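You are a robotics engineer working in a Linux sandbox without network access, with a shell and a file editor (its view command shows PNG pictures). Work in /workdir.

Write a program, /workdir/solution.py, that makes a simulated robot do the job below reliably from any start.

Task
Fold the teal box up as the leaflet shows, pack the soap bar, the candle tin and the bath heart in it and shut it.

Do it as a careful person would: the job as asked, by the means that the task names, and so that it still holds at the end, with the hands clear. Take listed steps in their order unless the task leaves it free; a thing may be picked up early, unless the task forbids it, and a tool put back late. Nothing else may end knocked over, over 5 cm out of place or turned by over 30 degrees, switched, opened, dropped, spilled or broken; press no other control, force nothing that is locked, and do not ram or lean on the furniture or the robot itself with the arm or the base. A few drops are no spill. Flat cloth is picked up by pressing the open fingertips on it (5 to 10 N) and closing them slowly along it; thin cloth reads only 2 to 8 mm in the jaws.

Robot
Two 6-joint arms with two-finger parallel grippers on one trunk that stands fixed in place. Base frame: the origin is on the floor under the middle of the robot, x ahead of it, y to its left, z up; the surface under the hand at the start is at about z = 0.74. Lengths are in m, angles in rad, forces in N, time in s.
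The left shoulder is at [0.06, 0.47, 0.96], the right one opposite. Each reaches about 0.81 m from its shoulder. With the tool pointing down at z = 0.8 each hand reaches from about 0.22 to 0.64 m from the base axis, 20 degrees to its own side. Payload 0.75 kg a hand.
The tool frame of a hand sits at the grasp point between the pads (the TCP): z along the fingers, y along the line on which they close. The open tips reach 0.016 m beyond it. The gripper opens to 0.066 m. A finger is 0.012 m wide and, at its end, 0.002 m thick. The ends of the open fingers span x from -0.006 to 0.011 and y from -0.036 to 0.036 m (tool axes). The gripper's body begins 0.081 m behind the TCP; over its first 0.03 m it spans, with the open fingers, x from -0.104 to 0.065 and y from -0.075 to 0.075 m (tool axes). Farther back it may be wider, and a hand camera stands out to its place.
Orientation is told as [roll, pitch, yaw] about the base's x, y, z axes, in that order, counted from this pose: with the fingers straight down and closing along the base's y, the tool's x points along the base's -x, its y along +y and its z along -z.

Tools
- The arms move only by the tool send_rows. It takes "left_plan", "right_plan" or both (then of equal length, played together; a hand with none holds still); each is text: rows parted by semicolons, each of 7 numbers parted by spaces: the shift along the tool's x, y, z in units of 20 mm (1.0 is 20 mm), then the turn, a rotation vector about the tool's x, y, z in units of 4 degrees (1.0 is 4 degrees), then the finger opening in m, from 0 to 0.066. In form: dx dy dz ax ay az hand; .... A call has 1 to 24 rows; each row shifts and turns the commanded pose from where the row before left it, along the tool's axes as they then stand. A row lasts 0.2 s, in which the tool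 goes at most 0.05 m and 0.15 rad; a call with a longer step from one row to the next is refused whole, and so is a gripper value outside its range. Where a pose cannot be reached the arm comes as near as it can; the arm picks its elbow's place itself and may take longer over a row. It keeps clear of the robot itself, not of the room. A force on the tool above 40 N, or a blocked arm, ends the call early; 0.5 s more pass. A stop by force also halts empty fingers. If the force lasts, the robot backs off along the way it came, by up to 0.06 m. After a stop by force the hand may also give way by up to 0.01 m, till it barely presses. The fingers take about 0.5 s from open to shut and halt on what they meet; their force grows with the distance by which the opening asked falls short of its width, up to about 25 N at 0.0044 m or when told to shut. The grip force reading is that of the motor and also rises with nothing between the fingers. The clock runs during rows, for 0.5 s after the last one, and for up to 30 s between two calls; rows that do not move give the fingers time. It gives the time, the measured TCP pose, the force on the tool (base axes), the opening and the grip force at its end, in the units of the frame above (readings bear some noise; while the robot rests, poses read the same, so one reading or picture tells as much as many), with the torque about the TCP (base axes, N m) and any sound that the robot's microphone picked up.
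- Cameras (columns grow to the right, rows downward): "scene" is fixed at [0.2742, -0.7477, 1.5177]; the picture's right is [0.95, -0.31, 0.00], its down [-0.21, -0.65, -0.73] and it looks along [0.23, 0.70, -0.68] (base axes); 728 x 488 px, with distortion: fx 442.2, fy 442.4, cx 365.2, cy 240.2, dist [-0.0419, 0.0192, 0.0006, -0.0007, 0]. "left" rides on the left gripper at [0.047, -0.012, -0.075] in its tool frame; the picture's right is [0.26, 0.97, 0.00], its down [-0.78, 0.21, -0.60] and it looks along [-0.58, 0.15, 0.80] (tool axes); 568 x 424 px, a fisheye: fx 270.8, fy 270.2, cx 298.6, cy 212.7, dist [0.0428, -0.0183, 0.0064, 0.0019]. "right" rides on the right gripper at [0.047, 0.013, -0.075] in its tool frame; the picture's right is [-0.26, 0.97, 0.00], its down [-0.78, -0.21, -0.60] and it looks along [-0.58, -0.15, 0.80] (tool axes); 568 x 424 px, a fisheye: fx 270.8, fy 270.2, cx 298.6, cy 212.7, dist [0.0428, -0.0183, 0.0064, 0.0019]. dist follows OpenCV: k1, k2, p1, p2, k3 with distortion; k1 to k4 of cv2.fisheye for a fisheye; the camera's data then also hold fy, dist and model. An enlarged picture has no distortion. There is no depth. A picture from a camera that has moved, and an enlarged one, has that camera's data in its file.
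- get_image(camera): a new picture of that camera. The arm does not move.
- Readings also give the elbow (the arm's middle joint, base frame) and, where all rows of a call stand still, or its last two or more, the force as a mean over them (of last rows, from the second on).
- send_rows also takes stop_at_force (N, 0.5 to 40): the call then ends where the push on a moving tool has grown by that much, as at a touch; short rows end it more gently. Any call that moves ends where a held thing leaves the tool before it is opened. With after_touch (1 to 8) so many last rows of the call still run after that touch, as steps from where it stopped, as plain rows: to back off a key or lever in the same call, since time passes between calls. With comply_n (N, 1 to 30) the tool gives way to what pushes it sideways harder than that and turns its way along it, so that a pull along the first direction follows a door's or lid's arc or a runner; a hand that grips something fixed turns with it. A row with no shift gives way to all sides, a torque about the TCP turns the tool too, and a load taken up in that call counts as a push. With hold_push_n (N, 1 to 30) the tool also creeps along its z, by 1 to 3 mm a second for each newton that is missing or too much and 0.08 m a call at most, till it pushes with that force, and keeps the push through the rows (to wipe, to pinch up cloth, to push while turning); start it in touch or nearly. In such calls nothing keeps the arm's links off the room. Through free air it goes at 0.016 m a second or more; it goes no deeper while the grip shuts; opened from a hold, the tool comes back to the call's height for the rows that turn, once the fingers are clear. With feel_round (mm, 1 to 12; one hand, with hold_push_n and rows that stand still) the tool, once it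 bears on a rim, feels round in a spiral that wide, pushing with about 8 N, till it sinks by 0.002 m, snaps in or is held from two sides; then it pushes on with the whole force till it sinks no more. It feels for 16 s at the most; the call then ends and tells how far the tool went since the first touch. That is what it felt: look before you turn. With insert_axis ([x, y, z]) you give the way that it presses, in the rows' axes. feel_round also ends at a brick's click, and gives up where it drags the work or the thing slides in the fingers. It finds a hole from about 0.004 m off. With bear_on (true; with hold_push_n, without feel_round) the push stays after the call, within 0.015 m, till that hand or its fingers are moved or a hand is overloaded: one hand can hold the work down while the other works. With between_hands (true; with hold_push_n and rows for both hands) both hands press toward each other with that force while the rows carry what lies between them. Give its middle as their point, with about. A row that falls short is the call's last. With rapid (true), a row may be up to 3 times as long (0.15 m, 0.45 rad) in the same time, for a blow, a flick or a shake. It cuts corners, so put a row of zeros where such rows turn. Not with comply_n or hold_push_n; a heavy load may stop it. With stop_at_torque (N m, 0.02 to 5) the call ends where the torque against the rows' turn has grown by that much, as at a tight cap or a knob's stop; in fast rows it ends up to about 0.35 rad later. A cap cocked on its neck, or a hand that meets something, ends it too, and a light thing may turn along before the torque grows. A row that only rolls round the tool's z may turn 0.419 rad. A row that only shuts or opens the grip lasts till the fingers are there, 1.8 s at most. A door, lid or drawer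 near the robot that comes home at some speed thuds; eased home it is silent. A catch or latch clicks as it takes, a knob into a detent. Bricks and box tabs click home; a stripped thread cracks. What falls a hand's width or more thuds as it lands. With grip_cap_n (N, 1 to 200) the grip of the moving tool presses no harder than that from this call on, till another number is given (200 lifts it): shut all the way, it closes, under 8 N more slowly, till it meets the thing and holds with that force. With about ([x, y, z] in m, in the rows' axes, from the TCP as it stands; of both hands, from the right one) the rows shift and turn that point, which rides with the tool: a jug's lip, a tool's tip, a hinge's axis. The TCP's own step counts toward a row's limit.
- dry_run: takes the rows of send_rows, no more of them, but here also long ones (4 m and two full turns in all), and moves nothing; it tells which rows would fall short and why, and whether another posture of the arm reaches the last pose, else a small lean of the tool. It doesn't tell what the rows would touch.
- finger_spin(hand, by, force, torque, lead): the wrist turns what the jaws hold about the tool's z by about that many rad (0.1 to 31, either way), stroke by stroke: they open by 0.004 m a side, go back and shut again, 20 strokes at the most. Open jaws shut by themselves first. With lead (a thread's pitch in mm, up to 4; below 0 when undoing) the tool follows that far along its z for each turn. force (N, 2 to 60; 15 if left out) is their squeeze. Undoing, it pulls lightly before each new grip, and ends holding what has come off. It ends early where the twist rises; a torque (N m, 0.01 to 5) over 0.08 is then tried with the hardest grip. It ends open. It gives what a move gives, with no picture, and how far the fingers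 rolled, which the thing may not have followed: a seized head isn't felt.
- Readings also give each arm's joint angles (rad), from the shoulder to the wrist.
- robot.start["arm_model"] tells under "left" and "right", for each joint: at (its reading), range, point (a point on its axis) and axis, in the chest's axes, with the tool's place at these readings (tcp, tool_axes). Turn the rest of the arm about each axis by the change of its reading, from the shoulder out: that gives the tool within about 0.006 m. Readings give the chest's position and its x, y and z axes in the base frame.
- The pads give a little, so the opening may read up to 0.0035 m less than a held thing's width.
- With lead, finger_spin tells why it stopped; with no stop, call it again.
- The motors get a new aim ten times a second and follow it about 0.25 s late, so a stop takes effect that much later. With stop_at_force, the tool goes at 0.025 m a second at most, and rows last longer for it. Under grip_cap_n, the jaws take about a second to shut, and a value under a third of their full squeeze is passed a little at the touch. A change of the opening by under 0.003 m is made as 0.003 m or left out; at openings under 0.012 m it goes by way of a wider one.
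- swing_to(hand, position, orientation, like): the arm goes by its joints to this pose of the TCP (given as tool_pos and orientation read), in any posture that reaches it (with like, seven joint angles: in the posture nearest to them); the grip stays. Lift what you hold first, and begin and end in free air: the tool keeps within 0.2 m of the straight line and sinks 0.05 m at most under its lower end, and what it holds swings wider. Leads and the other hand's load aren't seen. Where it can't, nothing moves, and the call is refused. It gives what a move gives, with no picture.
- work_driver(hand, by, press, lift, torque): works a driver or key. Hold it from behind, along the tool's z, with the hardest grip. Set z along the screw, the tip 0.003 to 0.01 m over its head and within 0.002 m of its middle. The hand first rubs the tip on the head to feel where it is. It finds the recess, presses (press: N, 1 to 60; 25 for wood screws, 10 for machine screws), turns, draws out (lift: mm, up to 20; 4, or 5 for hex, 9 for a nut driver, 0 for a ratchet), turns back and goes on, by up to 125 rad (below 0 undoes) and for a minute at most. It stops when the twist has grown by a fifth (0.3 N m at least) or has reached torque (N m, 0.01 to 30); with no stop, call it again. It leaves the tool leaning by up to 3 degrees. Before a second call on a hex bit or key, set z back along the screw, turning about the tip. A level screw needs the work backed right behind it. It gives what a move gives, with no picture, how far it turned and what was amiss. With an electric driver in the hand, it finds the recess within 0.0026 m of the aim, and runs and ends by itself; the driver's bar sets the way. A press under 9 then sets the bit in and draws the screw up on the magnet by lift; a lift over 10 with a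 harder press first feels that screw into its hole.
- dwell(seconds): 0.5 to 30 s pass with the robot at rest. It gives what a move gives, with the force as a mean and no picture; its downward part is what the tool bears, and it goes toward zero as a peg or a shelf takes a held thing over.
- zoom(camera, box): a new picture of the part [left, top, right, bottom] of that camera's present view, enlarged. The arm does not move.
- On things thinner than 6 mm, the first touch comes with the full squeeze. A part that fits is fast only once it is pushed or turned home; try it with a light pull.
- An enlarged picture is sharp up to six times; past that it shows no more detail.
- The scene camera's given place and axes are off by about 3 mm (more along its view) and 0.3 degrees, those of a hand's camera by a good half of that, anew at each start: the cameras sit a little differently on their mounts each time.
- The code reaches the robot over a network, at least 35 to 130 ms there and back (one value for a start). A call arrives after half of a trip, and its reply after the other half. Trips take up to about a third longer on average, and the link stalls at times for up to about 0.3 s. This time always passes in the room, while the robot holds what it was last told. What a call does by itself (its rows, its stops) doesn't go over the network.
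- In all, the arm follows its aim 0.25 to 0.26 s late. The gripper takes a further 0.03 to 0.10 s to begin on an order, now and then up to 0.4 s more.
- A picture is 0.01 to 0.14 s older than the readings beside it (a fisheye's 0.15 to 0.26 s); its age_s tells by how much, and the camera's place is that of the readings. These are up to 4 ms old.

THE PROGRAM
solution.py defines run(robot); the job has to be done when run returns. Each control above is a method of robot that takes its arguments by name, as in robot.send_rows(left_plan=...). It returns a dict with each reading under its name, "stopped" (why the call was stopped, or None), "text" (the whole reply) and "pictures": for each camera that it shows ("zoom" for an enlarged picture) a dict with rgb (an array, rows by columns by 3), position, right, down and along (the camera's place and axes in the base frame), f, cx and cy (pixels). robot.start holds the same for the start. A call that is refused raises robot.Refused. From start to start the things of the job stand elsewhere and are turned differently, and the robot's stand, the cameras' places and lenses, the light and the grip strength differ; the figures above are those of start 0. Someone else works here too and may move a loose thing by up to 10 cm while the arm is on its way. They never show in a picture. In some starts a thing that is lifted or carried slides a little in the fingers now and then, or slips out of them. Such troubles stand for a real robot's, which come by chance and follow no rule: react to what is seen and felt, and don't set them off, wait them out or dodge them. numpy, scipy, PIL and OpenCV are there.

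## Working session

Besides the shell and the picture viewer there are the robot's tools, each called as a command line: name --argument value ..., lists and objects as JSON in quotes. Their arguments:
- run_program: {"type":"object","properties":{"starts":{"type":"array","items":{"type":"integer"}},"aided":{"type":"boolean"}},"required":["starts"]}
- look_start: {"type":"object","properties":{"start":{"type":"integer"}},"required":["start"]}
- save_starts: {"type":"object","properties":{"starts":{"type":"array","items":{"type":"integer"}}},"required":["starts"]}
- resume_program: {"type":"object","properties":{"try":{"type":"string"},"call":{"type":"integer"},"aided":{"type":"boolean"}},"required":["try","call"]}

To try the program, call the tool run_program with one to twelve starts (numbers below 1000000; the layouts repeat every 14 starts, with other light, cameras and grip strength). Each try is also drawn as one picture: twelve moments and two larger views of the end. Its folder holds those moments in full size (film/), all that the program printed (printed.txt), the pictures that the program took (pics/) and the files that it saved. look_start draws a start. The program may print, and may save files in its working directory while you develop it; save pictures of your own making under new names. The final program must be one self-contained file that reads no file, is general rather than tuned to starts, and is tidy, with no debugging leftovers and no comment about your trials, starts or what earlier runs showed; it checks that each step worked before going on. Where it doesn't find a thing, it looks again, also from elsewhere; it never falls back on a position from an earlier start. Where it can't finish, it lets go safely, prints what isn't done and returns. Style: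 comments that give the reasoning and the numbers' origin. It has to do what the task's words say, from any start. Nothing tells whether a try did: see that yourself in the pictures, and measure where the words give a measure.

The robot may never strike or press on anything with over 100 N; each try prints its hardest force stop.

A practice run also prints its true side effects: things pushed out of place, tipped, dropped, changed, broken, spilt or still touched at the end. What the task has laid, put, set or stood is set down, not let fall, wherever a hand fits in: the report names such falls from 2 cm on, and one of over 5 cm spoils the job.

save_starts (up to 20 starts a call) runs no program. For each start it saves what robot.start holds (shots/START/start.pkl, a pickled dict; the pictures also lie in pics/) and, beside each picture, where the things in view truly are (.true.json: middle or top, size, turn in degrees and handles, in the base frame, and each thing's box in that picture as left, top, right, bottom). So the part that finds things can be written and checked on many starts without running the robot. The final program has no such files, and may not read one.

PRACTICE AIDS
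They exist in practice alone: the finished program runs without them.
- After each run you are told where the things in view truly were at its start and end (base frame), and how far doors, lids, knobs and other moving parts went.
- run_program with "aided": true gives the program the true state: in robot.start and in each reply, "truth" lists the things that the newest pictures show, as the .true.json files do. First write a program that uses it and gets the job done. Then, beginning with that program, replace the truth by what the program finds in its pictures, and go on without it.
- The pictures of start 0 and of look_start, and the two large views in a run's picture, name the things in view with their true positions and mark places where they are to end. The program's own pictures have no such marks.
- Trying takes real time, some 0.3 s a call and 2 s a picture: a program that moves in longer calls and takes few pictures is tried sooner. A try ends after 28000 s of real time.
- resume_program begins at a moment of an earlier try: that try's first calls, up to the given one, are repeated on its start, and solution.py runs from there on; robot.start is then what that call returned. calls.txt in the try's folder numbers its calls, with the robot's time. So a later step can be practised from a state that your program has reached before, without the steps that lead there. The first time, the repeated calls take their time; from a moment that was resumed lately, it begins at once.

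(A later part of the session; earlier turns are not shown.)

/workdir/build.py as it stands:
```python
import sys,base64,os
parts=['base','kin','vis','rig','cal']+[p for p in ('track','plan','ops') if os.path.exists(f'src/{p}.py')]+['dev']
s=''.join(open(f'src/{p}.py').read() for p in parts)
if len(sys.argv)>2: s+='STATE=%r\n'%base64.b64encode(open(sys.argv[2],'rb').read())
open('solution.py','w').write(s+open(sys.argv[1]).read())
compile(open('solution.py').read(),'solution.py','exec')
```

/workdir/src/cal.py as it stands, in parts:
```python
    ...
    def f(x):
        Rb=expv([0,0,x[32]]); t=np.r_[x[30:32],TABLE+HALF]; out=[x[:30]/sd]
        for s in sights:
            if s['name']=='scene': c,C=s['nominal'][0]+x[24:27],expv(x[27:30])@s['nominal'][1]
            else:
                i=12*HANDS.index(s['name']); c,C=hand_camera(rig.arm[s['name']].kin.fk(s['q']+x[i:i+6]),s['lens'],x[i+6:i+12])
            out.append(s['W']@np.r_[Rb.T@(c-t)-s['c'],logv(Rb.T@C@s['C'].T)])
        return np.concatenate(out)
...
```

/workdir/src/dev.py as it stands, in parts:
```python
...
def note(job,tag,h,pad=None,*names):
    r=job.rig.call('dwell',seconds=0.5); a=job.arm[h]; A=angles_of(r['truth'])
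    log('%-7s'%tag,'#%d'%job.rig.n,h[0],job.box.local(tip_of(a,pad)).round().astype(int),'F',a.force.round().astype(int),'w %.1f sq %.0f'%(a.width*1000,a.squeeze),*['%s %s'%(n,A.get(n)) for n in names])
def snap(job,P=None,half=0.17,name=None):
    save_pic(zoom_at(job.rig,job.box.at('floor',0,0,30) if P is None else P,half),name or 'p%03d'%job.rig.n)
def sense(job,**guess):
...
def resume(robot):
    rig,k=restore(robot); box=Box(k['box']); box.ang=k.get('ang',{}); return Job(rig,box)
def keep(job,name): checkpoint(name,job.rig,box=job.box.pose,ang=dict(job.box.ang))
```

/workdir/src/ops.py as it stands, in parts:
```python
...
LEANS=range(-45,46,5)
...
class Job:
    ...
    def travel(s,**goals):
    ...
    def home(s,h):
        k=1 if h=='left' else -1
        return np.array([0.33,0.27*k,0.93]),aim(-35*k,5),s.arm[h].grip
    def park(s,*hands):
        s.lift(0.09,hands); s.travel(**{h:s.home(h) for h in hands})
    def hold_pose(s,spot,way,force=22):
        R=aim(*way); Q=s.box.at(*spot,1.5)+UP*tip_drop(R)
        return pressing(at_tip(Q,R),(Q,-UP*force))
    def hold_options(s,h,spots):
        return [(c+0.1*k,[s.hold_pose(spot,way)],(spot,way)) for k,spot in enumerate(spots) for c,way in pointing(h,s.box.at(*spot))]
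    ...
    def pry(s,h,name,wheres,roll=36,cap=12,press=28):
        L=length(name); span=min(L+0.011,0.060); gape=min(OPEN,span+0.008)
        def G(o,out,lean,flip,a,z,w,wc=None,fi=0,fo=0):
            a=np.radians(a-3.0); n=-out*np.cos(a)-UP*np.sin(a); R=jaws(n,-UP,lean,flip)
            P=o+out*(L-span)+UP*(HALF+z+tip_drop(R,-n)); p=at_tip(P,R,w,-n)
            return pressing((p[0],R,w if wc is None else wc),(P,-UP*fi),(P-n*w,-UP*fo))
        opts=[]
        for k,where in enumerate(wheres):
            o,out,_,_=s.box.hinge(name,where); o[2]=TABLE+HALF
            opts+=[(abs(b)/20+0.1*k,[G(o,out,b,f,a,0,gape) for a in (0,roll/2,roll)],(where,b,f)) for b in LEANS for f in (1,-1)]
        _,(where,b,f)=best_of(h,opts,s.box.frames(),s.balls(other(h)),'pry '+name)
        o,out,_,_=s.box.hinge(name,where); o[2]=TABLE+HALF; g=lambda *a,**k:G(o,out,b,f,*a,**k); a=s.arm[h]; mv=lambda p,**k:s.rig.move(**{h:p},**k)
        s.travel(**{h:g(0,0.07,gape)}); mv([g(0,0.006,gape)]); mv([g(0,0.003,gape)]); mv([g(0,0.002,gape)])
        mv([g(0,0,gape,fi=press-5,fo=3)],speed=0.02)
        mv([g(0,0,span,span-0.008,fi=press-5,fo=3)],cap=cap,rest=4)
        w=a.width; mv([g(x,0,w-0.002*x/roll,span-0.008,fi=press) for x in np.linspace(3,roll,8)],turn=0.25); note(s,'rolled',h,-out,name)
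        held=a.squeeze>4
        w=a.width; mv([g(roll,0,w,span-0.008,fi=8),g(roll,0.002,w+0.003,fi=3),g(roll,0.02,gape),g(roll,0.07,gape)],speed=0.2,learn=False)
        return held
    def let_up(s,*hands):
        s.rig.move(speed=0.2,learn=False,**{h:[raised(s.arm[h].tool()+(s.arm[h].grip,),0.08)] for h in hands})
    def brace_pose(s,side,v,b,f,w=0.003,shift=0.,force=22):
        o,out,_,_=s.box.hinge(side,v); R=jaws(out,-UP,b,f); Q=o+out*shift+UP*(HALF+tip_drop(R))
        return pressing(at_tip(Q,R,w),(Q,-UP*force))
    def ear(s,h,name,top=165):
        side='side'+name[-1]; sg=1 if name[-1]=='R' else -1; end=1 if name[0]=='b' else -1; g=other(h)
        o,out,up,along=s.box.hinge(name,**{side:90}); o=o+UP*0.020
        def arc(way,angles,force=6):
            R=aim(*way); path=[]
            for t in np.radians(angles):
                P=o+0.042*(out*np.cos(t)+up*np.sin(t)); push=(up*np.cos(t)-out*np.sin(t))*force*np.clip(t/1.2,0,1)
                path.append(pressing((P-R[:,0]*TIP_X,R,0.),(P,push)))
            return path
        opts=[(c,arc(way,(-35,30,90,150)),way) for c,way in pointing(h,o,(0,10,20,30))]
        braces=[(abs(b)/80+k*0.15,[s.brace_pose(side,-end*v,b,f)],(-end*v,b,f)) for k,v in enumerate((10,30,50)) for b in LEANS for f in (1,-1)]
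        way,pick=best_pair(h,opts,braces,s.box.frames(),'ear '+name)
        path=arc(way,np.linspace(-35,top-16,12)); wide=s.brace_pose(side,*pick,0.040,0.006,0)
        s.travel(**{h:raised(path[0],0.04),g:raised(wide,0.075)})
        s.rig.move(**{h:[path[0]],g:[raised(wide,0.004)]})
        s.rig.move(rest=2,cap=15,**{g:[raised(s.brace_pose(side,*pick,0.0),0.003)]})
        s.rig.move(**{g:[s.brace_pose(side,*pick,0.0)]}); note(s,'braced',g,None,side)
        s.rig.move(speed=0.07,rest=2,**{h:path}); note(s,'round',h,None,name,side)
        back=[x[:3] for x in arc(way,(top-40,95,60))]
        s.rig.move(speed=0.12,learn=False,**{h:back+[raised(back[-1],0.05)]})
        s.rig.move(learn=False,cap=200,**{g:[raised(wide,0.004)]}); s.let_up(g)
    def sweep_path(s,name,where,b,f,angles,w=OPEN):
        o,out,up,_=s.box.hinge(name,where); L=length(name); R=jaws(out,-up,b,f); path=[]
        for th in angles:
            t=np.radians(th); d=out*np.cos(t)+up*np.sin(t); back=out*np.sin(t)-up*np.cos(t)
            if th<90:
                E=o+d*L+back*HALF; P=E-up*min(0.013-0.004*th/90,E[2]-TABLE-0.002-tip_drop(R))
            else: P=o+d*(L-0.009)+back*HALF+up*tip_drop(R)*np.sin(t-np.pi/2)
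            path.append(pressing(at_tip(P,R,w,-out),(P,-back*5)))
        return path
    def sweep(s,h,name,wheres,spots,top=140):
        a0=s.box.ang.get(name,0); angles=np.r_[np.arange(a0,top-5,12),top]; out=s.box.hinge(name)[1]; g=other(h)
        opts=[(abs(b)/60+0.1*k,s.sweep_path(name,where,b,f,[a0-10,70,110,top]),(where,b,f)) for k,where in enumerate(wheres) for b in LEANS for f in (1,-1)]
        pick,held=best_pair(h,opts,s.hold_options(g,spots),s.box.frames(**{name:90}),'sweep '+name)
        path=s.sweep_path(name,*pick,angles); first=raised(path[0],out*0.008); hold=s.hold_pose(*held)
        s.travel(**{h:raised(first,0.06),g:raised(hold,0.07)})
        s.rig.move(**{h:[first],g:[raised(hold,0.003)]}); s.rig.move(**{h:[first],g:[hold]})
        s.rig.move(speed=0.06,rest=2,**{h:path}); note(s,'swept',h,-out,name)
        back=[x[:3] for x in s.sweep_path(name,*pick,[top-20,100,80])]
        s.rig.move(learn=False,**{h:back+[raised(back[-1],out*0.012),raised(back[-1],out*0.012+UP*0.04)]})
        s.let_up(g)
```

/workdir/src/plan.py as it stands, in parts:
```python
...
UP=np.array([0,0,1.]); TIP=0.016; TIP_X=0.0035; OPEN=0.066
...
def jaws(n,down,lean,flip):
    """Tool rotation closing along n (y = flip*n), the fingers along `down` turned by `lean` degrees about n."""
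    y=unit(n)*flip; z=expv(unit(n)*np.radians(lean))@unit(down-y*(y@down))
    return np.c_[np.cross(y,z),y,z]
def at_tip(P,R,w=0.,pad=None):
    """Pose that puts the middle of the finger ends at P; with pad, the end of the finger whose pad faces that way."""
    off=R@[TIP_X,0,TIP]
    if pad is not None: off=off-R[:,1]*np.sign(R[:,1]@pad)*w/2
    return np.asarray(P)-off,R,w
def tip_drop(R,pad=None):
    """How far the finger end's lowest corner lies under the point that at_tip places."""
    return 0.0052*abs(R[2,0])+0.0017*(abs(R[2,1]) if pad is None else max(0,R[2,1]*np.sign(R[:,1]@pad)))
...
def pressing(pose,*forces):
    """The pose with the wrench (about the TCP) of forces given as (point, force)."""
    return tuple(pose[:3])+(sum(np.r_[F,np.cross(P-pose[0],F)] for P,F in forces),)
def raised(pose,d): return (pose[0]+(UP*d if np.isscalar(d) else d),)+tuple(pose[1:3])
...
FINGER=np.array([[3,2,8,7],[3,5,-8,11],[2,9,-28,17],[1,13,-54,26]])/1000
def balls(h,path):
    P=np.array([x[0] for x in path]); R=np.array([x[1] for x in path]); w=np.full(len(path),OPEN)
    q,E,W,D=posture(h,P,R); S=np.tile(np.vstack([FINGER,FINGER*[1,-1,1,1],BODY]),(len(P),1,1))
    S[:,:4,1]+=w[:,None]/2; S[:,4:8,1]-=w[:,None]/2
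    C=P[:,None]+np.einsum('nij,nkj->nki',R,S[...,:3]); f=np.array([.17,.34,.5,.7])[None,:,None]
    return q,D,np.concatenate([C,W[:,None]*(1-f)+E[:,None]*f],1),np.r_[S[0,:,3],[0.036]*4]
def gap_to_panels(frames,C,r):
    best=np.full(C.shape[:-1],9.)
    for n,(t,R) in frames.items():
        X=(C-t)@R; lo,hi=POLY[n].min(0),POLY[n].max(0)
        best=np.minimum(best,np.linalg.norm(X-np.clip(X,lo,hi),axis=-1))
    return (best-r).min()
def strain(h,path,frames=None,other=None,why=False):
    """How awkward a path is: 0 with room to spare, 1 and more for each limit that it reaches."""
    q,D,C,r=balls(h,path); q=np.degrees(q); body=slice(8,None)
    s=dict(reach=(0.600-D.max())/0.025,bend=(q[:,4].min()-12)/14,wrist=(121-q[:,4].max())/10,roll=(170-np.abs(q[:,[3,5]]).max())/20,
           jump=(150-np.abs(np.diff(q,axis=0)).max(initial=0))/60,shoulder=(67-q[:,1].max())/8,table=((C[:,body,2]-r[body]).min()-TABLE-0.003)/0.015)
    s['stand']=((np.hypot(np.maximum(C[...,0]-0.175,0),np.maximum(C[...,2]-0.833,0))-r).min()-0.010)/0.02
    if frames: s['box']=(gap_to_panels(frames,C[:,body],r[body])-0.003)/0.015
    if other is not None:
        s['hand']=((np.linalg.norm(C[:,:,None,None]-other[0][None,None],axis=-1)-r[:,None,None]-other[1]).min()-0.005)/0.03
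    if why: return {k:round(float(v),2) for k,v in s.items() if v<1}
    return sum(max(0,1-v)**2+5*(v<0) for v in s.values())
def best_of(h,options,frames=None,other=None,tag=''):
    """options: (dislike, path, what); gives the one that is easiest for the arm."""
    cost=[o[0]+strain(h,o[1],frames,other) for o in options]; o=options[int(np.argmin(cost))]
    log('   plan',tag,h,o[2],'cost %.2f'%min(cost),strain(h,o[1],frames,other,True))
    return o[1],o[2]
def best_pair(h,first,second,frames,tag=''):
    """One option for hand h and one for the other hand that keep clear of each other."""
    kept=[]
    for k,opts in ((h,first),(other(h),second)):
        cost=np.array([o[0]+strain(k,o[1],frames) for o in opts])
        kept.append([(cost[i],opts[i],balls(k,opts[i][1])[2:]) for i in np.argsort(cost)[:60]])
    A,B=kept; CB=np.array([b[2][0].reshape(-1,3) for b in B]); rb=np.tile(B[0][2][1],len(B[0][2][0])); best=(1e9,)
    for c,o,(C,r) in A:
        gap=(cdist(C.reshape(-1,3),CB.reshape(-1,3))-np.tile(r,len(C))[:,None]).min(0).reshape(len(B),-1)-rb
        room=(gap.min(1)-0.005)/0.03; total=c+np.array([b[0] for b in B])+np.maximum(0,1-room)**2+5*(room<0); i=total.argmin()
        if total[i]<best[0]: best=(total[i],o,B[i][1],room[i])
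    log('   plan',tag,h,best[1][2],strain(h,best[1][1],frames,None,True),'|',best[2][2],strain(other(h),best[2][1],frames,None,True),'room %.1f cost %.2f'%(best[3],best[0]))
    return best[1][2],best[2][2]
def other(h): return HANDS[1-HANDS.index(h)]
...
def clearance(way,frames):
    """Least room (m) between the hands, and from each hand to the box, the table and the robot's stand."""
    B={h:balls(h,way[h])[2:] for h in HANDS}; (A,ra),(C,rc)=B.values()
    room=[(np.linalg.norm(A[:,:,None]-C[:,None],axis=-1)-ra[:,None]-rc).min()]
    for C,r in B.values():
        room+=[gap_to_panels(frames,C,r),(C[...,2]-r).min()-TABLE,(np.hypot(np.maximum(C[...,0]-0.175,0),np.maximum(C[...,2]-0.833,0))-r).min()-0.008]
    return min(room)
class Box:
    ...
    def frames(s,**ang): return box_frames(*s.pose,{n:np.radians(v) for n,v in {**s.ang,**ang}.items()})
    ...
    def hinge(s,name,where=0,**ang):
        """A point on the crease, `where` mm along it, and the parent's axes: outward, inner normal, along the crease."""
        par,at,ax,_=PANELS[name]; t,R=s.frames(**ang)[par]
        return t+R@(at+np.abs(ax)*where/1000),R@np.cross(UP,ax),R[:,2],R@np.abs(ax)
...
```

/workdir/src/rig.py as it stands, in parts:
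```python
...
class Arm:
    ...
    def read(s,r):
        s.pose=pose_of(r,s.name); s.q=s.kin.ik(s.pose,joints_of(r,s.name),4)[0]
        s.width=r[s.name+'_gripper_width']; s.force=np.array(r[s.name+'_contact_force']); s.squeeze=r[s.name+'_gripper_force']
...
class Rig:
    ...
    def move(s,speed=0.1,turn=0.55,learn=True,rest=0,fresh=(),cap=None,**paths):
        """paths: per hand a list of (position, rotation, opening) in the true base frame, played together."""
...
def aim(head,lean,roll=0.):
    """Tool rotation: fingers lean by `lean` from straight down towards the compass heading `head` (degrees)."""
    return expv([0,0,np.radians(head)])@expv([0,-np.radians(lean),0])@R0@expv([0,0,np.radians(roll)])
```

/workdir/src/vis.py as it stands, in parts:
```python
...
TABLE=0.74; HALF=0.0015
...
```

View /workdir/pics/s.png

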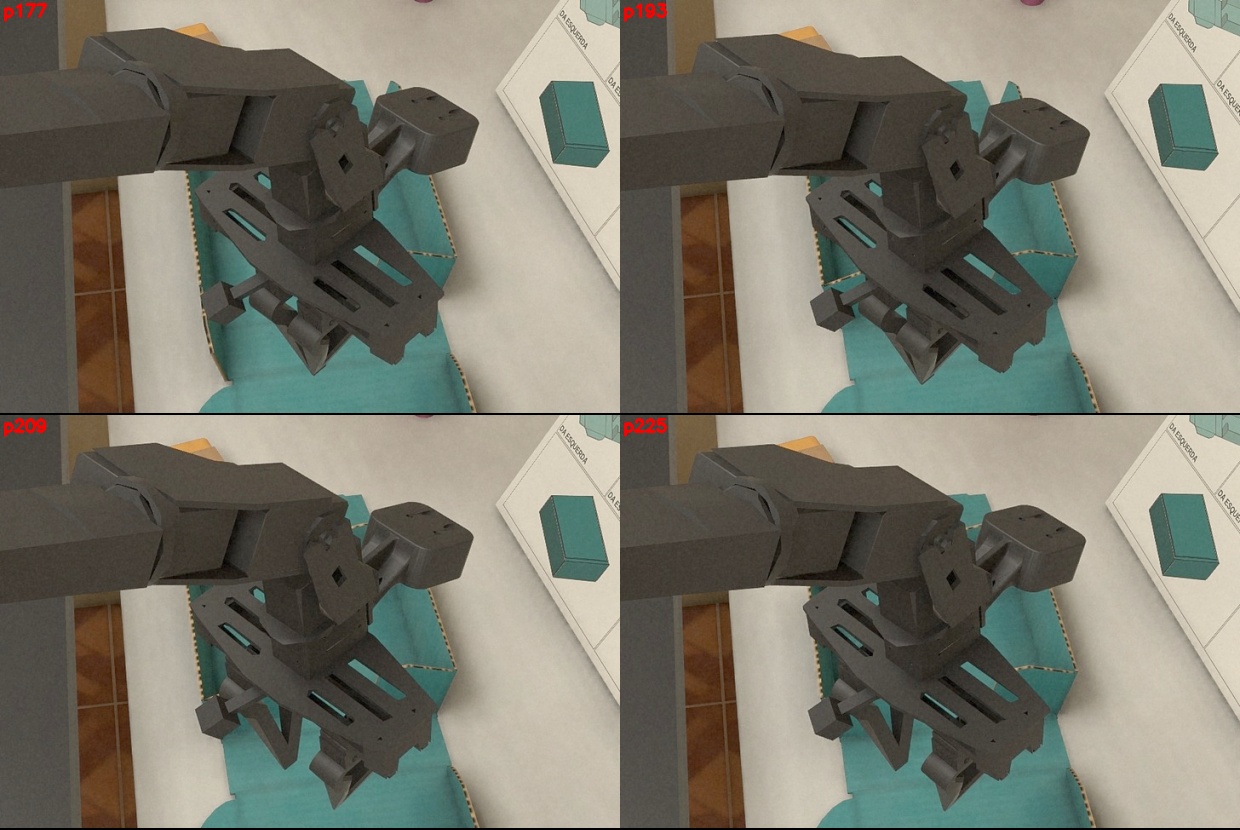

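```bash
cd /workdir && python3 - <<'E'
s=open('src/plan.py').read()
s=s.replace("def balls(h,path):\n    P=np.array([x[0] for x in path]); R=np.array([x[1] for x in path]); w=np.full(len(path),OPEN)",
            "def balls(h,path,wide=False):\n    P=np.array([x[0] for x in path]); R=np.array([x[1] for x in path]); w=np.array([OPEN if wide else x[2] for x in path])")
s=s.replace("def strain(h,path,frames=None,other=None,why=False):","def stand_gap(h,path):\n    _,_,C,r=balls(h,path,True)\n    return (np.hypot(np.maximum(C[...,0]-0.175,0),np.maximum(C[...,2]-0.833,0))-r).min()\ndef strain(h,path,frames=None,other=None,why=False,touch=()):")
s=s.replace("s['stand']=((np.hypot(np.maximum(C[...,0]-0.175,0),np.maximum(C[...,2]-0.833,0))-r).min()-0.010)/0.02","s['stand']=(stand_gap(h,path)-0.010)/0.02")
s=s.replace("    if other is not None:\n        s['hand']","""    standing={n:f for n,f in (frames or {}).items() if f[1][2,2]<0.95 and n not in touch}
    if standing: s['fingers']=(gap_to_panels(standing,C[:,:8],r[:8])+0.001)/0.008
    if other is not None:
        s['hand']""")
s=s.replace("def best_of(h,options,frames=None,other=None,tag=''):","def best_of(h,options,frames=None,other=None,tag='',touch=()):")
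s=s.replace("cost=[o[0]+strain(h,o[1],frames,other) for o in options]","cost=[o[0]+strain(h,o[1],frames,other,touch=touch) for o in options]")
s=s.replace("strain(h,o[1],frames,other,True))","strain(h,o[1],frames,other,True,touch))")
s=s.replace("def best_pair(h,first,second,frames,tag=''):","def best_pair(h,first,second,frames,tag='',touch=((),())):")
s=s.replace("for k,opts in ((h,first),(other(h),second)):\n        cost=np.array([o[0]+strain(k,o[1],frames) for o in opts])","for k,opts,t in ((h,first,touch[0]),(other(h),second,touch[1])):\n        cost=np.array([o[0]+strain(k,o[1],frames,touch=t) for o in opts])")
s=s.replace("strain(h,best[1][1],frames,None,True)","strain(h,best[1][1],frames,None,True,touch[0])").replace("strain(other(h),best[2][1],frames,None,True)","strain(other(h),best[2][1],frames,None,True,touch[1])")
s=s.replace("""    for C,r in B.values():
        room+=[gap_to_panels(frames,C,r),(C[...,2]-r).min()-TABLE,(np.hypot(np.maximum(C[...,0]-0.175,0),np.maximum(C[...,2]-0.833,0))-r).min()-0.008]""",
"""    for h,(C,r) in B.items():
        room+=[gap_to_panels(frames,C,r),(C[...,2]-r).min()-TABLE,stand_gap(h,way[h])-0.008]""")
open('src/plan.py','w').write(s)
s=open('src/ops.py').read()
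s=s.replace("s.balls(other(h)),'pry '+name)","s.balls(other(h)),'pry '+name,(name,'inner'))")
s=s.replace("[s.brace_pose(side,-end*v,b,f)],(-end*v,b,f))","[s.brace_pose(side,-end*v,b,f,0.040,0.006)],(-end*v,b,f))")
s=s.replace("s.box.frames(),'ear '+name)","s.box.frames(),'ear '+name,((name,side),(side,)))")
s=s.replace("s.box.frames(**{name:90}),'sweep '+name)","s.box.frames(**{name:90}),'sweep '+name,((name,),()))")
s=s.replace("return np.array([0.33,0.27*k,0.93]),aim(-35*k,5),s.arm[h].grip","return np.array([0.33,0.27*k,0.93]),aim(-35*k,5),s.arm[h].grip")
s+='''    def raise_path(s,where,b,f,angles):
        o,out,up,_=s.box.hinge('front',where); R=jaws(out,-up,b,f); path=[]; bend=s.box.ang.get('top',0)+s.box.ang.get('inner',0)
        for th in angles:
            t,a=np.radians([th,th+bend]); E=o+0.054*(out*np.cos(t)+up*np.sin(t))+0.0515*(out*np.cos(a)+up*np.sin(a))
            P=E+out*HALF-up*min(0.013+0.012*th/90,E[2]-TABLE-0.003-tip_drop(R))
            path.append(pressing(at_tip(P,R,np.interp(th,[10,45],[OPEN,0.036]),-out),(P,-out*4)))
        return path
    def roll_path(s,where,b,f,angles):
        o,out,up,_=s.box.hinge('front',where); path=[]
        for al in angles:
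            a=np.radians(max(al,20)); lam=np.radians(np.interp(al,[60,90,120,150],[52,35,15,0])); r=np.interp(al,[30,180],[0.022,0.036])
            e=-out*np.sin(a)+up*np.cos(a); m=out*np.cos(a)+up*np.sin(a); n=-out*np.cos(lam)+up*np.sin(lam)
            A=o+up*0.0511+0.0067*(-out*np.sin(a/2)+up*np.cos(a/2))+r*e+HALF*m
            if al<20: A=A+(out*0.075-up*0.012)*(20-al)/20
            w=0.044 if al<=60 else ((o-A)@out+HALF)/np.cos(lam); R=jaws(n,-up,b,f); p=at_tip(A,R,w,-n)
            push=(0.25+0.3*al/180)/r*m[2]*(al>20)
            path.append(pressing((p[0],R,w-np.interp(al,[100,150],[0,0.003])),(A,-up*push-out*5*(al>0))))
        return path
    def front(s,h,spots):
        g=other(h); out=s.box.hinge('front')[1]; chain=('front','top','inner','fearL','fearR')
        opts=[(abs(b)/40,s.raise_path(0,b,f,[0,45,88])+s.roll_path(0,b,f,[0,60,120,180]),(0,b,f)) for b in LEANS for f in (1,-1)]
        pick,held=best_pair(h,opts,s.hold_options(g,spots),s.box.frames(front=90),'front',(chain,()))
        path=s.raise_path(*pick,np.linspace(s.box.ang.get('front',0),88,9)); first=raised(path[0],out*0.008); hold=s.hold_pose(*held)
        s.travel(**{h:raised(first,0.06),g:raised(hold,0.07)})
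        s.rig.move(**{h:[first],g:[raised(hold,0.003)]}); s.rig.move(**{h:[first],g:[hold]})
        s.rig.move(speed=0.08,rest=1,**{h:path}); note(s,'raised',h,-out,'front','top','inner')
        back=[x[:3] for x in s.raise_path(*pick,[70,50])]; back.append(raised(back[-1],out*0.01+UP*0.05))
        path=s.roll_path(*pick,[0,20,40,60,75,90,105,120,135,150,165,180])
        s.rig.move(learn=False,**{h:back+[raised(path[0],out*0.01+UP*0.04),path[0][:3]]}); note(s,'ready',h,out,'front','top','inner'); snap(s)
        for part in (path[1:4],path[4:6],path[6:8],path[8:10],path[10:]):
            s.rig.move(speed=0.05,cap=200,**{h:part}); note(s,'roll',h,out,'front','top','inner','sideL','sideR','fearL','fearR')
        s.rig.move(rest=3,**{h:[path[-1][:2]+(0.,path[-1][3])]}); note(s,'pinch',h,out,'front','top','inner','sideL','sideR','fearL','fearR'); snap(s)
        s.rig.move(rest=1,learn=False,**{h:[path[-1][:2]+(0.04,)]}); note(s,'open',h,out,'front','top','inner','sideL','sideR','fearL','fearR')
        s.let_up(h); s.let_up(g)
'''
open('src/ops.py','w').write(s)
E
cat > exp/f5.py <<'E'
def run(robot):
    j=resume(robot); B=j.box; sense(j)
    for i in range(3):
        ok=j.pry('left','top',[0]); sense(j,top=17)
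        if ok: break
    keep(j,'d')
    j.front('left',[('floor',0,40),('floor',0,60),('floor',0,20)]); sense(j,front=90,top=90,inner=90); j.park('left','right'); snap(j)
    keep(j,'e')
E
python3 build.py exp/f5.py runs/024_start4/cp_c.pkl && python3 fake.py v | cut -c1-170
```

```text
fake ok: 61 s, least wrist bend {'left': 38, 'right': 43}
   plan pry top left (0, 0, 1) cost 0.00 {}
rolled  #234 l [  13 -182    4] F [0 0 0] w 52.0 sq 5 top None
checkpoint d call 235
   plan front left (0, -5, -1) {'box': -0.35} | (('floor', 0, 60), (33, 10, 90)) {} room 0.8 cost 7.25
raised  #240 l [ 10 -70  77] F [0 0 0] w 36.0 sq 5 front None top None inner None
ready   #243 l [   2 -156   64] F [0 0 0] w 44.0 sq 5 front None top None inner None
roll    #246 l [ 16 -64  51] F [0 0 0] w 44.0 sq 5 front None top None inner None sideL None sideR None fearL None fearR None
roll    #248 l [ 18 -58  35] F [0 0 0] w 41.3 sq 5 front None top None inner None sideL None sideR None fearL None fearR None
roll    #250 l [ 17 -57  22] F [0 0 0] w 34.4 sq 5 front None top None inner None sideL None sideR None fearL None fearR None
roll    #252 l [ 14 -60  14] F [0 0 0] w 22.9 sq 5 front None top None inner None sideL None sideR None fearL None fearR None
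roll    #254 l [  8 -75  20] F [0 0 0] w 6.7 sq 5 front None top None inner None sideL None sideR None fearL None fearR None
pinch   #256 l [  8 -78  20] F [0 0 0] w 0.0 sq 5 front None top None inner None sideL None sideR None fearL None fearR None
open    #259 l [  1 -71  17] F [0 0 0] w 40.0 sq 5 front None top None inner None sideL None sideR None fearL None fearR None
checkpoint e call 264
```

```bash
cd /workdir && sed -i "s/s.box.frames(front=90),'front'/s.box.frames(front=90,top=90,inner=90),'front'/" src/ops.py && python3 build.py exp/f5.py runs/024_start4/cp_c.pkl && python3 fake.py
```

```text
fake ok: 65 s, least wrist bend {'left': 32, 'right': 39}
```

resume_program --try "024_start4" --call 225 --aided true

```text
start 4: the program crashed; ended at 454 s after 38 calls; force stops 0; side effects: flat box is still touched; flat box inner is still touched; picture: runs/025_start4/film.png
truly, at the start (base frame, m): teal box middle [0.368, -0.004, 0.741], turned 178.0 degrees; soap bar middle [0.3, 0.245, 0.752], turned 112.0 degrees; teal box inside top [0.368, -0.006, 0.743], turned 178.0 degrees; candle tin middle [0.528, -0.404, 0.753], turned 135.0 degrees; bath heart middle [0.546, 0.358, 0.751], turned 119.0 degrees; teal box back wall middle [0.364, -0.121, 0.741], turned to -0.0 degrees (shut 90.0, open 0.0); teal box right back ear middle [0.252, -0.117, 0.741], turned to 0.0 degrees (shut 90.0, open 0.0); teal box right side middle [0.256, 0.0, 0.741], turned to 0.0 degrees (shut 90.0, open 0.0); teal box left back ear middle [0.476, -0.124, 0.741], turned to 0.0 degrees (shut 90.0, open 0.0); teal box lid middle [0.361, -0.233, 0.741], turned to 0.0 degrees (shut 90.0, open 0.0); teal box left side middle [0.48, -0.008, 0.741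], turned to 0.0 degrees (shut 90.0, open 0.0); teal box right lid wing middle [0.259, -0.233, 0.741], turned to 0.0 degrees (shut 90.0, open 0.0); teal box inner wall middle [0.374, 0.171, 0.741], turned to 0.0 degrees (shut 90.0, open 0.0); teal box wall top middle [0.373, 0.142, 0.741], turned to -0.0 degrees (shut 90.0, open 0.0); teal box right front ear middle [0.26, 0.117, 0.741], turned to -0.0 degrees (shut 90.0, open 0.0); teal box front wall middle [0.372, 0.113, 0.741], turned to -0.0 degrees (shut 90.0, open 0.0)
truly, at the end (base frame, m): teal box middle [0.385, 0.007, 0.741], turned 179.0 degrees; soap bar middle [0.298, 0.26, 0.752], turned 105.0 degrees; teal box inside top [0.385, 0.005, 0.743], turned 179.0 degrees; candle tin middle [0.528, -0.404, 0.753], turned 135.0 degrees; bath heart middle [0.546, 0.358, 0.751], turned 119.0 degrees; teal box inner wall middle [0.387, 0.099, 0.822], turned to 30.0 degrees (shut 90.0, open 0.0); teal box back wall middle [0.383, -0.11, 0.742], turned to 0.0 degrees (shut 90.0, open 0.0); teal box wall top middle [0.387, 0.108, 0.795], turned to 2.9 degrees (shut 90.0, open 0.0); teal box right back ear middle [0.307, -0.087, 0.777], turned to 75.2 degrees (shut 90.0, open 0.0); teal box left back ear middle [0.458, -0.081, 0.778], turned to 93.5 degrees (shut 90.0, open 0.0); teal box front wall middle [0.387, 0.103, 0.767], turned to 80.1 degrees (shut 90.0, open 0.0); teal box right side middle [0.285, 0.009, 0.764], turned to 59.4 degrees (shut 90.0, open 0.0); teal box left front ear middle [0.461, 0.094, 0.778], turned to 90.6 degrees (shut 90.0, open 0.0); teal box right front ear middle [0.312, 0.094, 0.778], turned to 95.3 degrees (shut 90.0, open 0.0); teal box left side middle [0.485, 0.005, 0.764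], turned to 59.0 degrees (shut 90.0, open 0.0); teal box lid middle [0.381, -0.222, 0.742], turned to -0.0 degrees (shut 90.0, open 0.0)
truly, parts that move: teal box back wall turns from 90 (shut) to 0 (open) degrees: -0 at the start, -0.3 to 1.6 on the way, 0 at the end; teal box right back ear turns from 90 (shut) to 0 (open) degrees: 0 at the start, -13.8 to 172 on the way, 75.2 at the end; teal box right side turns from 90 (shut) to 0 (open) degrees: 0 at the start, 0 to 141.3 on the way, 59.4 at the end; teal box left back ear turns from 90 (shut) to 0 (open) degrees: 0 at the start, -0.4 to 172 on the way, 93.5 at the end; teal box lid turns from 90 (shut) to 0 (open) degrees: 0 at the start, 0 to 0.1 on the way, -0 at the end; teal box left side turns from 90 (shut) to 0 (open) degrees: 0 at the start, 0 to 89.9 on the way, 59 at the end; teal box right lid wing turns from 90 (shut) to 0 (open) degrees: 0 at the start, 0 to 0.2 on the way, 0.2 at the end; teal box inner wall turns from 90 (shut) to 0 (open) degrees: 0 at the start, -0.1 to 57.9 on the way, 30 at the end
stopped at call 263: stopped in row 5 (left hand): the held thing left the tool; the commanded pose is now the measured one
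```

```bash
cd /workdir && ./L 200
```

```text
sense [379.3   8.5] 179.2
   plan pry top left (0, 0, 1) cost 0.00 {}
rolled  #235 l [   0 -185   34] F [-6  8 33] w 55.1 sq 12 top 11.6
sense [380.7   6.4] 179.1 inner 10
checkpoint d call 237
   plan front left (0, 0, -1) {} | (('floor', 0, 40), (14, 20, 90)) {'roll': 0.94} room 0.8 cost 0.26
raised  #243 l [  1 -82  83] F [-1  5  2] w 35.9 sq 1 front 62.1 top 20.8 inner 57.9
ready   #246 l [   1 -155   68] F [-4  4  5] w 44.8 sq 0 front 17.6 top 12.6 inner 46.5
roll    #249 l [ -2 -56  94] F [-4  5 27] w 48.1 sq 18 front 97.2 top -5.1 inner 12.2 sideL 72.2 sideR 74.4 fearL 120.1 fearR 125.6
roll    #251 l [ -2 -43  85] F [-1  1 25] w 43.5 sq 10 front 103.9 top 0.2 inner 13.4 sideL 67.6 sideR 68.6 fearL 140.5 fearR 143.7
roll    #253 l [ -3 -32  71] F [-1  0 29] w 43.5 sq 33 front 107.4 top 7.6 inner 21.6 sideL 64.5 sideR 64.8 fearL 147.6 fearR 148.5
roll    #255 l [ -3 -27  60] F [ 0 -2 27] w 43.5 sq 33 front 109.6 top 9.8 inner 30.7 sideL 61.3 sideR 61.5 fearL 148.6 fearR 149.3
roll    #257 l [ -3 -27  61] F [  2 -10  25] w 43.2 sq 33 front 110.3 top 9.4 inner 29.0 sideL 59.6 sideR 59.8 fearL 147.4 fearR 148.1
pinch   #259 l [ -3 -27  61] F [  2 -10  25] w 43.2 sq 33 front 110.3 top 9.2 inner 29.0 sideL 59.2 sideR 59.5 fearL 147.0 fearR 147.8
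open    #262 l [ -3 -29  61] F [ -1 -10  29] w 43.2 sq 17 front 108.0 top 8.7 inner 32.0 sideL 58.9 sideR 59.2 fearL 138.6 fearR 139.4
  [263] stopped in row 5 (left hand): the held thing left the tool; the commanded pose is now the measured one
```

```bash
cd /workdir && python3 - <<'E'
s=open('src/ops.py').read()
a=s.index("    def raise_path("); b=s.index("    def roll_path(")
s=s[:a]+'''    def raise_path(s,where,b,f,points):
        o,out,up,_=s.box.hinge('front',where); lam=np.radians(35); n=-out*np.cos(lam)+up*np.sin(lam); R=jaws(n,-up,b,f); path=[]
        for d,z,force in points:
            P=o+out*d/1000+up*(z/1000-HALF+tip_drop(R,n))
            path.append(pressing(at_tip(P,R,OPEN,n),(P,-out*force)))
        return path
'''+s[b:]
s=s.replace("if al<20: A=A+(out*0.075-up*0.012)*(20-al)/20","if al<20: A=A+(out*0.085-up*0.022)*(20-al)/20")
s=s.replace("s.raise_path(0,b,f,[0,45,88])+","s.raise_path(0,b,f,plough[::2])+")
s=s.replace("g=other(h); out=s.box.hinge('front')[1]; chain=","plough=[(116,1,0),(100,1,2),(96,12,3),(88,24,4),(45,27,6),(20,36,8),(1.5,42,9)]\n        g=other(h); out=s.box.hinge('front')[1]; chain=")
s=s.replace("path=s.raise_path(*pick,np.linspace(s.box.ang.get('front',0),88,9)); first=raised(path[0],out*0.008)","path=s.raise_path(*pick,plough); first=path[0][:3]")
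s=s.replace("back=[x[:3] for x in s.raise_path(*pick,[70,50])]; back.append(raised(back[-1],out*0.01+UP*0.05))","back=[x[:3] for x in s.raise_path(*pick,[(25,40,0),(60,50,0),(100,75,0),(140,75,0)])]")
s=s.replace("back+[raised(path[0],out*0.01+UP*0.04),path[0][:3]]}); note(s,'ready',h,out,'front','top','inner'); snap(s)","back+[raised(path[0],out*0.01+UP*0.03),path[0][:3]]}); note(s,'ready',h,out,'front','top','inner'); snap(s)")
s=s.replace("for part in (path[1:4],","for part in (path[1:2],path[2:4],")
open('src/ops.py','w').write(s)
E
cat > exp/f5.py <<'E'
def run(robot):
    j=resume(robot); B=j.box; sense(j)
    j.front('left',[('floor',0,40),('floor',0,60),('floor',0,20)]); sense(j,front=90,top=90,inner=90); j.park('left','right'); snap(j)
    keep(j,'e')
E
python3 build.py exp/f5.py runs/025_start4/cp_d.pkl && python3 fake.py v | cut -c1-150 | head -4
```

```text
fake ok: 41 s, least wrist bend {'left': 32, 'right': 38}
   plan front left (0, 0, -1) {} | (('floor', 0, 40), (14, 20, 90)) {'roll': 0.94} room 0.8 cost 0.26
raised  #243 l [ 13 -71  46] F [0 0 0] w 66.0 sq 5 front None top None inner None
ready   #245 l [  -1 -166   55] F [0 0 0] w 44.0 sq 5 front None top None inner None
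```

resume_program --try "025_start4" --call 237 --aided true

```text
start 4: the program crashed; ended at 437 s after 17 calls; force stops 1, the hardest at 41 N; side effects: flat box is still touched; flat box inner is still touched; picture: runs/026_start4/film.png
truly, at the start (base frame, m): teal box middle [0.368, -0.004, 0.741], turned 178.0 degrees; soap bar middle [0.3, 0.245, 0.752], turned 112.0 degrees; teal box inside top [0.368, -0.006, 0.743], turned 178.0 degrees; candle tin middle [0.528, -0.404, 0.753], turned 135.0 degrees; bath heart middle [0.546, 0.358, 0.751], turned 119.0 degrees; teal box back wall middle [0.364, -0.121, 0.741], turned to -0.0 degrees (shut 90.0, open 0.0); teal box right back ear middle [0.252, -0.117, 0.741], turned to 0.0 degrees (shut 90.0, open 0.0); teal box right side middle [0.256, 0.0, 0.741], turned to 0.0 degrees (shut 90.0, open 0.0); teal box left back ear middle [0.476, -0.124, 0.741], turned to 0.0 degrees (shut 90.0, open 0.0); teal box lid middle [0.361, -0.233, 0.741], turned to 0.0 degrees (shut 90.0, open 0.0); teal box left side middle [0.48, -0.008, 0.741], turned to 0.0 degrees (shut 90.0, open 0.0); teal box right lid wing middle [0.259, -0.233, 0.741], turned to 0.0 degrees (shut 90.0, open 0.0); teal box inner wall middle [0.374, 0.171, 0.741], turned to 0.0 degrees (shut 90.0, open 0.0); teal box wall top middle [0.373, 0.142, 0.741], turned to -0.0 degrees (shut 90.0, open 0.0); teal box right front ear middle [0.26, 0.117, 0.741], turned to -0.0 degrees (shut 90.0, open 0.0); teal box front wall middle [0.372, 0.113, 0.741], turned to -0.0 degrees (shut 90.0, open 0.0)
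truly, at the end (base frame, m): teal box middle [0.384, 0.007, 0.741], turned 179.0 degrees; soap bar middle [0.298, 0.26, 0.752], turned 105.0 degrees; teal box inside top [0.384, 0.005, 0.743], turned 179.0 degrees; candle tin middle [0.528, -0.404, 0.753], turned 135.0 degrees; bath heart middle [0.546, 0.358, 0.751], turned 119.0 degrees; teal box wall top middle [0.386, 0.09, 0.795], turned to 39.4 degrees (shut 90.0, open 0.0); teal box inner wall middle [0.385, 0.063, 0.803], turned to 29.9 degrees (shut 90.0, open 0.0); teal box front wall middle [0.386, 0.095, 0.767], turned to 96.5 degrees (shut 90.0, open 0.0); teal box back wall middle [0.382, -0.111, 0.741], turned to 0.0 degrees (shut 90.0, open 0.0); teal box right front ear middle [0.316, 0.08, 0.773], turned to 122.2 degrees (shut 90.0, open 0.0); teal box left front ear middle [0.455, 0.078, 0.773], turned to 122.0 degrees (shut 90.0, open 0.0); teal box right back ear middle [0.316, -0.088, 0.773], turned to 75.2 degrees (shut 90.0, open 0.0); teal box left back ear middle [0.448, -0.081, 0.774], turned to 93.5 degrees (shut 90.0, open 0.0); teal box right side middle [0.291, 0.008, 0.766], turned to 75.0 degrees (shut 90.0, open 0.0); teal box left side middle [0.477, 0.005, 0.766], turned to 74.9 degrees (shut 90.0, open 0.0); teal box lid middle [0.38, -0.223, 0.741], turned to -0.0 degrees (shut 90.0, open 0.0)
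truly, parts that move: teal box back wall turns from 90 (shut) to 0 (open) degrees: -0 at the start, -0 to -0 on the way, 0 at the end; teal box right back ear turns from 90 (shut) to 0 (open) degrees: 0 at the start, 0 to 75.2 on the way, 75.2 at the end; teal box right side turns from 90 (shut) to 0 (open) degrees: 0 at the start, 0 to 75.9 on the way, 75 at the end; teal box left back ear turns from 90 (shut) to 0 (open) degrees: 0 at the start, 0 to 93.5 on the way, 93.5 at the end; teal box lid turns from 90 (shut) to 0 (open) degrees: 0 at the start, 0 to 0 on the way, -0 at the end; teal box left side turns from 90 (shut) to 0 (open) degrees: 0 at the start, 0 to 75.8 on the way, 74.9 at the end; teal box right lid wing turns from 90 (shut) to 0 (open) degrees: 0 at the start, 0 to 0.2 on the way, 0.2 at the end; teal box inner wall turns from 90 (shut) to 0 (open) degrees: 0 at the start, -0.1 to 32.3 on the way, 29.9 at the end
stopped at call 254: stopped in row 3 (left hand): the force on the tool passed its limit at 41 N (the readings are from after the stop); the commanded pose is now the measured one
```

```bash
cd /workdir && ./L 200
```

```text
sense [380.7   6.5] 179.1
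   plan front left (0, 0, -1) {} | (('floor', 0, 40), (14, 20, 90)) {'roll': 0.94} room 0.8 cost 0.26
raised  #244 l [  4 -88  41] F [-1  8 -2] w 65.9 sq 0 front 94.6 top 1.3 inner 12.5
ready   #246 l [   0 -167   59] F [-2  0  1] w 44.0 sq 0 front 47.9 top 1.3 inner 12.5
roll    #249 l [  5 -77  81] F [-3  4  0] w 43.7 sq 0 front 94.3 top 5.5 inner 16.4 sideL 74.0 sideR 74.9 fearL 105.4 fearR 106.9
roll    #251 l [  5 -63  66] F [ 0  0 10] w 45.1 sq 3 front 95.3 top 33.0 inner 31.0 sideL 74.3 sideR 73.8 fearL 111.3 fearR 112.2
roll    #253 l [  4 -60  63] F [-8 16 21] w 42.1 sq 0 front 96.2 top 37.7 inner 32.3 sideL 75.8 sideR 75.5 fearL 115.9 fearR 116.8
  [254] stopped in row 3 (left hand): the force on the tool passed its limit at 41 N (the readings are from after the stop); the commanded pose is now the measured one
```

```bash
cd /workdir && grep -l "side" runs/0{09,10,11,12,13,14,15,16}_start4/log.txt 2>/dev/null; for r in 013 014 015 016; do echo == $r; grep -h "side[LR] 1[2-9]" runs/${r}_start4/log.txt 2>/dev/null | cut -c1-190 | tail -5; done; cat exp/e7.py | cut -c1-220
```

```text
runs/010_start4/log.txt
runs/011_start4/log.txt
runs/016_start4/log.txt
== 013
== 014
== 015
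== 016
ang 7 in [-77.5  71.5   3. ] out [-136.4   71.8   10.3] [ 3.1  1.9 12.8] w 59.4 sq 5.3 box [0.368, -0.004, 0.741] y178 t0 sideL 12 60.0
def run(robot):
    rig,k=restore(robot); box=k['box']
    R=rig.arm['right']; L=rig.arm['left']
    Rb=expv([0,0,box[2]]); U,V=Rb[:,0],Rb[:,1]; B=lambda u,v,z:np.r_[box[:2],TABLE]+Rb@np.array([u,v,z])/1000
    inv=lambda P:Rb.T@(P-np.r_[box[:2],TABLE])*1000
    def G(a,z,w,wc=None,u=-76,fi=0,fo=0):
        a=np.radians(a); n=U*np.cos(a)-UP*np.sin(a); zz=-U*np.sin(a)-UP*np.cos(a)
        RR=axes(zz,n,-V); P=B(u,72,z+tip_drop(RR,-n)*1000); p=at_tip(P,RR,w,-n)
        return pressing((p[0],RR,(w if wc is None else wc)),(P,-UP*fi),(P-n*w,-UP*fo))
    def st(tag,pic=False):
        r=rig.call('dwell',seconds=0.5)
        log(tag,'in',inv(tip_of(R,-U)),'out',inv(tip_of(R,U)),R.force,'w %.1f sq %.1f'%(R.width*1000,R.squeeze),truth_line(r['truth']),np.degrees(R.q[4]).round())
        if pic: save_pic(rig.picture('right'),'p%02d'%rig.n)
    w=0.066; a0=-3.0
    rig.move(left=[([0.3,0.25,0.9],aim(-50,5))],right=[G(a0,40,w)])
    rig.move(right=[G(a0,8,w)],speed=0.05); rig.move(right=[G(a0,6,w)]); rig.move(right=[G(a0,5,w)]); st('above')
    rig.move(right=[G(a0,3.2,w,fi=11,fo=4)],speed=0.02); st('down',1)
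    rig.move(right=[G(a0,3.2,0.061,0.05,fi=11,fo=4)],cap=6,rest=5); st('squeeze',1)
    for ang in (0,3,7,12,20,30,45):
        rig.move(right=[G(ang,3.2,R.width,0.04,fi=14)],turn=0.15); st('ang %d'%ang,ang in (3,20,45))
        if R.squeeze<1: break
    checkpoint('a',rig,box=box)
    rig.move(right=[G(ang,3.2,0.066,fi=10)],rest=3); st('open',0)
    rig.call('dwell',seconds=5); st('later')
```

```bash
cd /workdir && python3 - <<'E'
s=open('src/ops.py').read()
s=s.replace("path.append(pressing(at_tip(P,R,w,-out),(P,-back*5)))","path.append(pressing(at_tip(P,R,w,-out),(P,-back*(np.interp(th,[125,165],[6,24]) if 'side' in name else 5))))")
open('src/ops.py','w').write(s)
E
cat > exp/f6.py <<'E'
def run(robot):
    s=resume(robot); B=s.box; sense(s); h,g='right','left'
    for name,spots in (('sideL',[('floor',45,-20),('floor',45,-50)]),):
        out=B.hinge(name)[1]; ears=['fear'+name[-1],'bear'+name[-1]]
        opts=[(abs(b)/60+0.1*k,s.sweep_path(name,where,b,f,[65,110,165]),(where,b,f)) for k,where in enumerate((20,40)) for b in LEANS for f in (1,-1)]
        pick,held=best_pair(h,opts,s.hold_options(g,spots),s.box.frames(**{name:90}),'sweep '+name,((name,),()))
        path=s.sweep_path(name,*pick,[70,85,100,115,130,140,148,156,164,170]); first=raised(path[0],out*0.008); hold=s.hold_pose(*held)
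        s.travel(**{h:raised(first,0.06),g:raised(hold,0.07)})
        s.rig.move(**{h:[first],g:[raised(hold,0.003)]}); s.rig.move(**{h:[first],g:[hold]})
        s.rig.move(speed=0.06,**{h:path[:5]})
        for p in path[5:]:
            s.rig.move(speed=0.04,**{h:[p]}); note(s,'swept',h,-out,name,*ears,'front','back')
        snap(s)
        back=[x[:3] for x in s.sweep_path(name,*pick,[140,120,100,80])]
        s.rig.move(learn=False,**{h:back+[raised(back[-1],out*0.012),raised(back[-1],out*0.012+UP*0.04)]})
        s.let_up(g); sense(s)
E
python3 build.py exp/f6.py runs/024_start4/cp_b.pkl && python3 fake.py
```

```text
fake ok: 21 s, least wrist bend {'left': 31, 'right': 52}
```

resume_program --try "024_start4" --call 163 --aided true

```text
start 4: the program ran to its end; ended at 296 s after 20 calls; force stops 0; side effects: none; picture: runs/027_start4/film.png
truly, at the start (base frame, m): teal box middle [0.368, -0.004, 0.741], turned 178.0 degrees; soap bar middle [0.3, 0.245, 0.752], turned 112.0 degrees; teal box inside top [0.368, -0.006, 0.743], turned 178.0 degrees; candle tin middle [0.528, -0.404, 0.753], turned 135.0 degrees; bath heart middle [0.546, 0.358, 0.751], turned 119.0 degrees; teal box back wall middle [0.364, -0.121, 0.741], turned to -0.0 degrees (shut 90.0, open 0.0); teal box right back ear middle [0.252, -0.117, 0.741], turned to 0.0 degrees (shut 90.0, open 0.0); teal box right side middle [0.256, 0.0, 0.741], turned to 0.0 degrees (shut 90.0, open 0.0); teal box left back ear middle [0.476, -0.124, 0.741], turned to 0.0 degrees (shut 90.0, open 0.0); teal box lid middle [0.361, -0.233, 0.741], turned to 0.0 degrees (shut 90.0, open 0.0); teal box left side middle [0.48, -0.008, 0.741], turned to 0.0 degrees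 (shut 90.0, open 0.0); teal box right lid wing middle [0.259, -0.233, 0.741], turned to 0.0 degrees (shut 90.0, open 0.0); teal box inner wall middle [0.374, 0.171, 0.741], turned to 0.0 degrees (shut 90.0, open 0.0); teal box wall top middle [0.373, 0.142, 0.741], turned to -0.0 degrees (shut 90.0, open 0.0); teal box right front ear middle [0.26, 0.117, 0.741], turned to -0.0 degrees (shut 90.0, open 0.0); teal box front wall middle [0.372, 0.113, 0.741], turned to -0.0 degrees (shut 90.0, open 0.0)
truly, at the end (base frame, m): teal box middle [0.381, 0.014, 0.742], turned 177.0 degrees; soap bar middle [0.298, 0.26, 0.752], turned 105.0 degrees; teal box inside top [0.381, 0.012, 0.743], turned 177.0 degrees; candle tin middle [0.528, -0.404, 0.753], turned 135.0 degrees; bath heart middle [0.546, 0.358, 0.751], turned 119.0 degrees; teal box left side middle [0.465, 0.01, 0.767], turned to 94.6 degrees (shut 90.0, open 0.0); teal box left back ear middle [0.48, -0.1, 0.768], turned to -42.9 degrees (shut 90.0, open 0.0); teal box right side middle [0.288, 0.018, 0.766], turned to 75.4 degrees (shut 90.0, open 0.0); teal box right front ear middle [0.294, 0.136, 0.766], turned to -0.1 degrees (shut 90.0, open 0.0); teal box back wall middle [0.376, -0.103, 0.741], turned to 0.0 degrees (shut 90.0, open 0.0); teal box front wall middle [0.387, 0.131, 0.742], turned to -0.0 degrees (shut 90.0, open 0.0); teal box wall top middle [0.388, 0.16, 0.741], turned to -0.0 degrees (shut 90.0, open 0.0); teal box right back ear middle [0.283, -0.098, 0.766], turned to -0.2 degrees (shut 90.0, open 0.0); teal box left front ear middle [0.49, 0.119, 0.769], turned to -42.9 degrees (shut 90.0, open 0.0); teal box inner wall middle [0.389, 0.188, 0.741], turned to 0.0 degrees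 (shut 90.0, open 0.0); teal box left lid wing middle [0.451, -0.222, 0.761], turned to 94.1 degrees (shut 90.0, open 0.0)
truly, parts that move: teal box back wall turns from 90 (shut) to 0 (open) degrees: -0 at the start, -0 to 0.1 on the way, 0 at the end; teal box right back ear turns from 90 (shut) to 0 (open) degrees: 0 at the start, -13.8 to 0 on the way, -0.2 at the end; teal box right side turns from 90 (shut) to 0 (open) degrees: 0 at the start, 0 to 141.3 on the way, 75.4 at the end; teal box left back ear turns from 90 (shut) to 0 (open) degrees: 0 at the start, -78.9 to 0 on the way, -42.9 at the end; teal box lid turns from 90 (shut) to 0 (open) degrees: 0 at the start, -0.1 to 0 on the way, -0.1 at the end; teal box left side turns from 90 (shut) to 0 (open) degrees: 0 at the start, 0 to 161.8 on the way, 94.6 at the end; teal box right lid wing turns from 90 (shut) to 0 (open) degrees: 0 at the start, 0 to 0.2 on the way, 0.2 at the end; teal box inner wall turns from 90 (shut) to 0 (open) degrees: 0 at the start, 0 to 0 on the way, 0 at the end
```

```bash
cd /workdir && ./L 200
```

```text
sense [382.8   9.1] 178.2
   plan sweep sideL right (40, 10, 1) {} | (('floor', 45, -20), (-98, 30, 0)) {} room 0.7 cost 0.57
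swept   #171 r [-53  40  27] F [10  2  5] w 65.9 sq 0 sideL 142.0 fearL -15.4 bearL -15.3 front 0.0 back 0.0
swept   #173 r [-52  40  25] F [10  2  9] w 65.9 sq 0 sideL 146.3 fearL -27.1 bearL -27.1 front 0.0 back 0.0
swept   #175 r [-47  40  16] F [12  5 17] w 65.9 sq 0 sideL 160.7 fearL -76.5 bearL -76.5 front 0.0 back 0.0
swept   #177 r [-47  40  16] F [ 9  2 26] w 65.9 sq 0 sideL 161.4 fearL -78.9 bearL -78.9 front 0.0 back 0.1
swept   #179 r [-47  39  15] F [ 5 -1 32] w 65.9 sq 0 sideL 161.8 fearL -78.9 bearL -78.9 front 0.0 back 0.1
sense [378.5  13.2] 177.3 bearL -43 sideL 95 fearL -43
```

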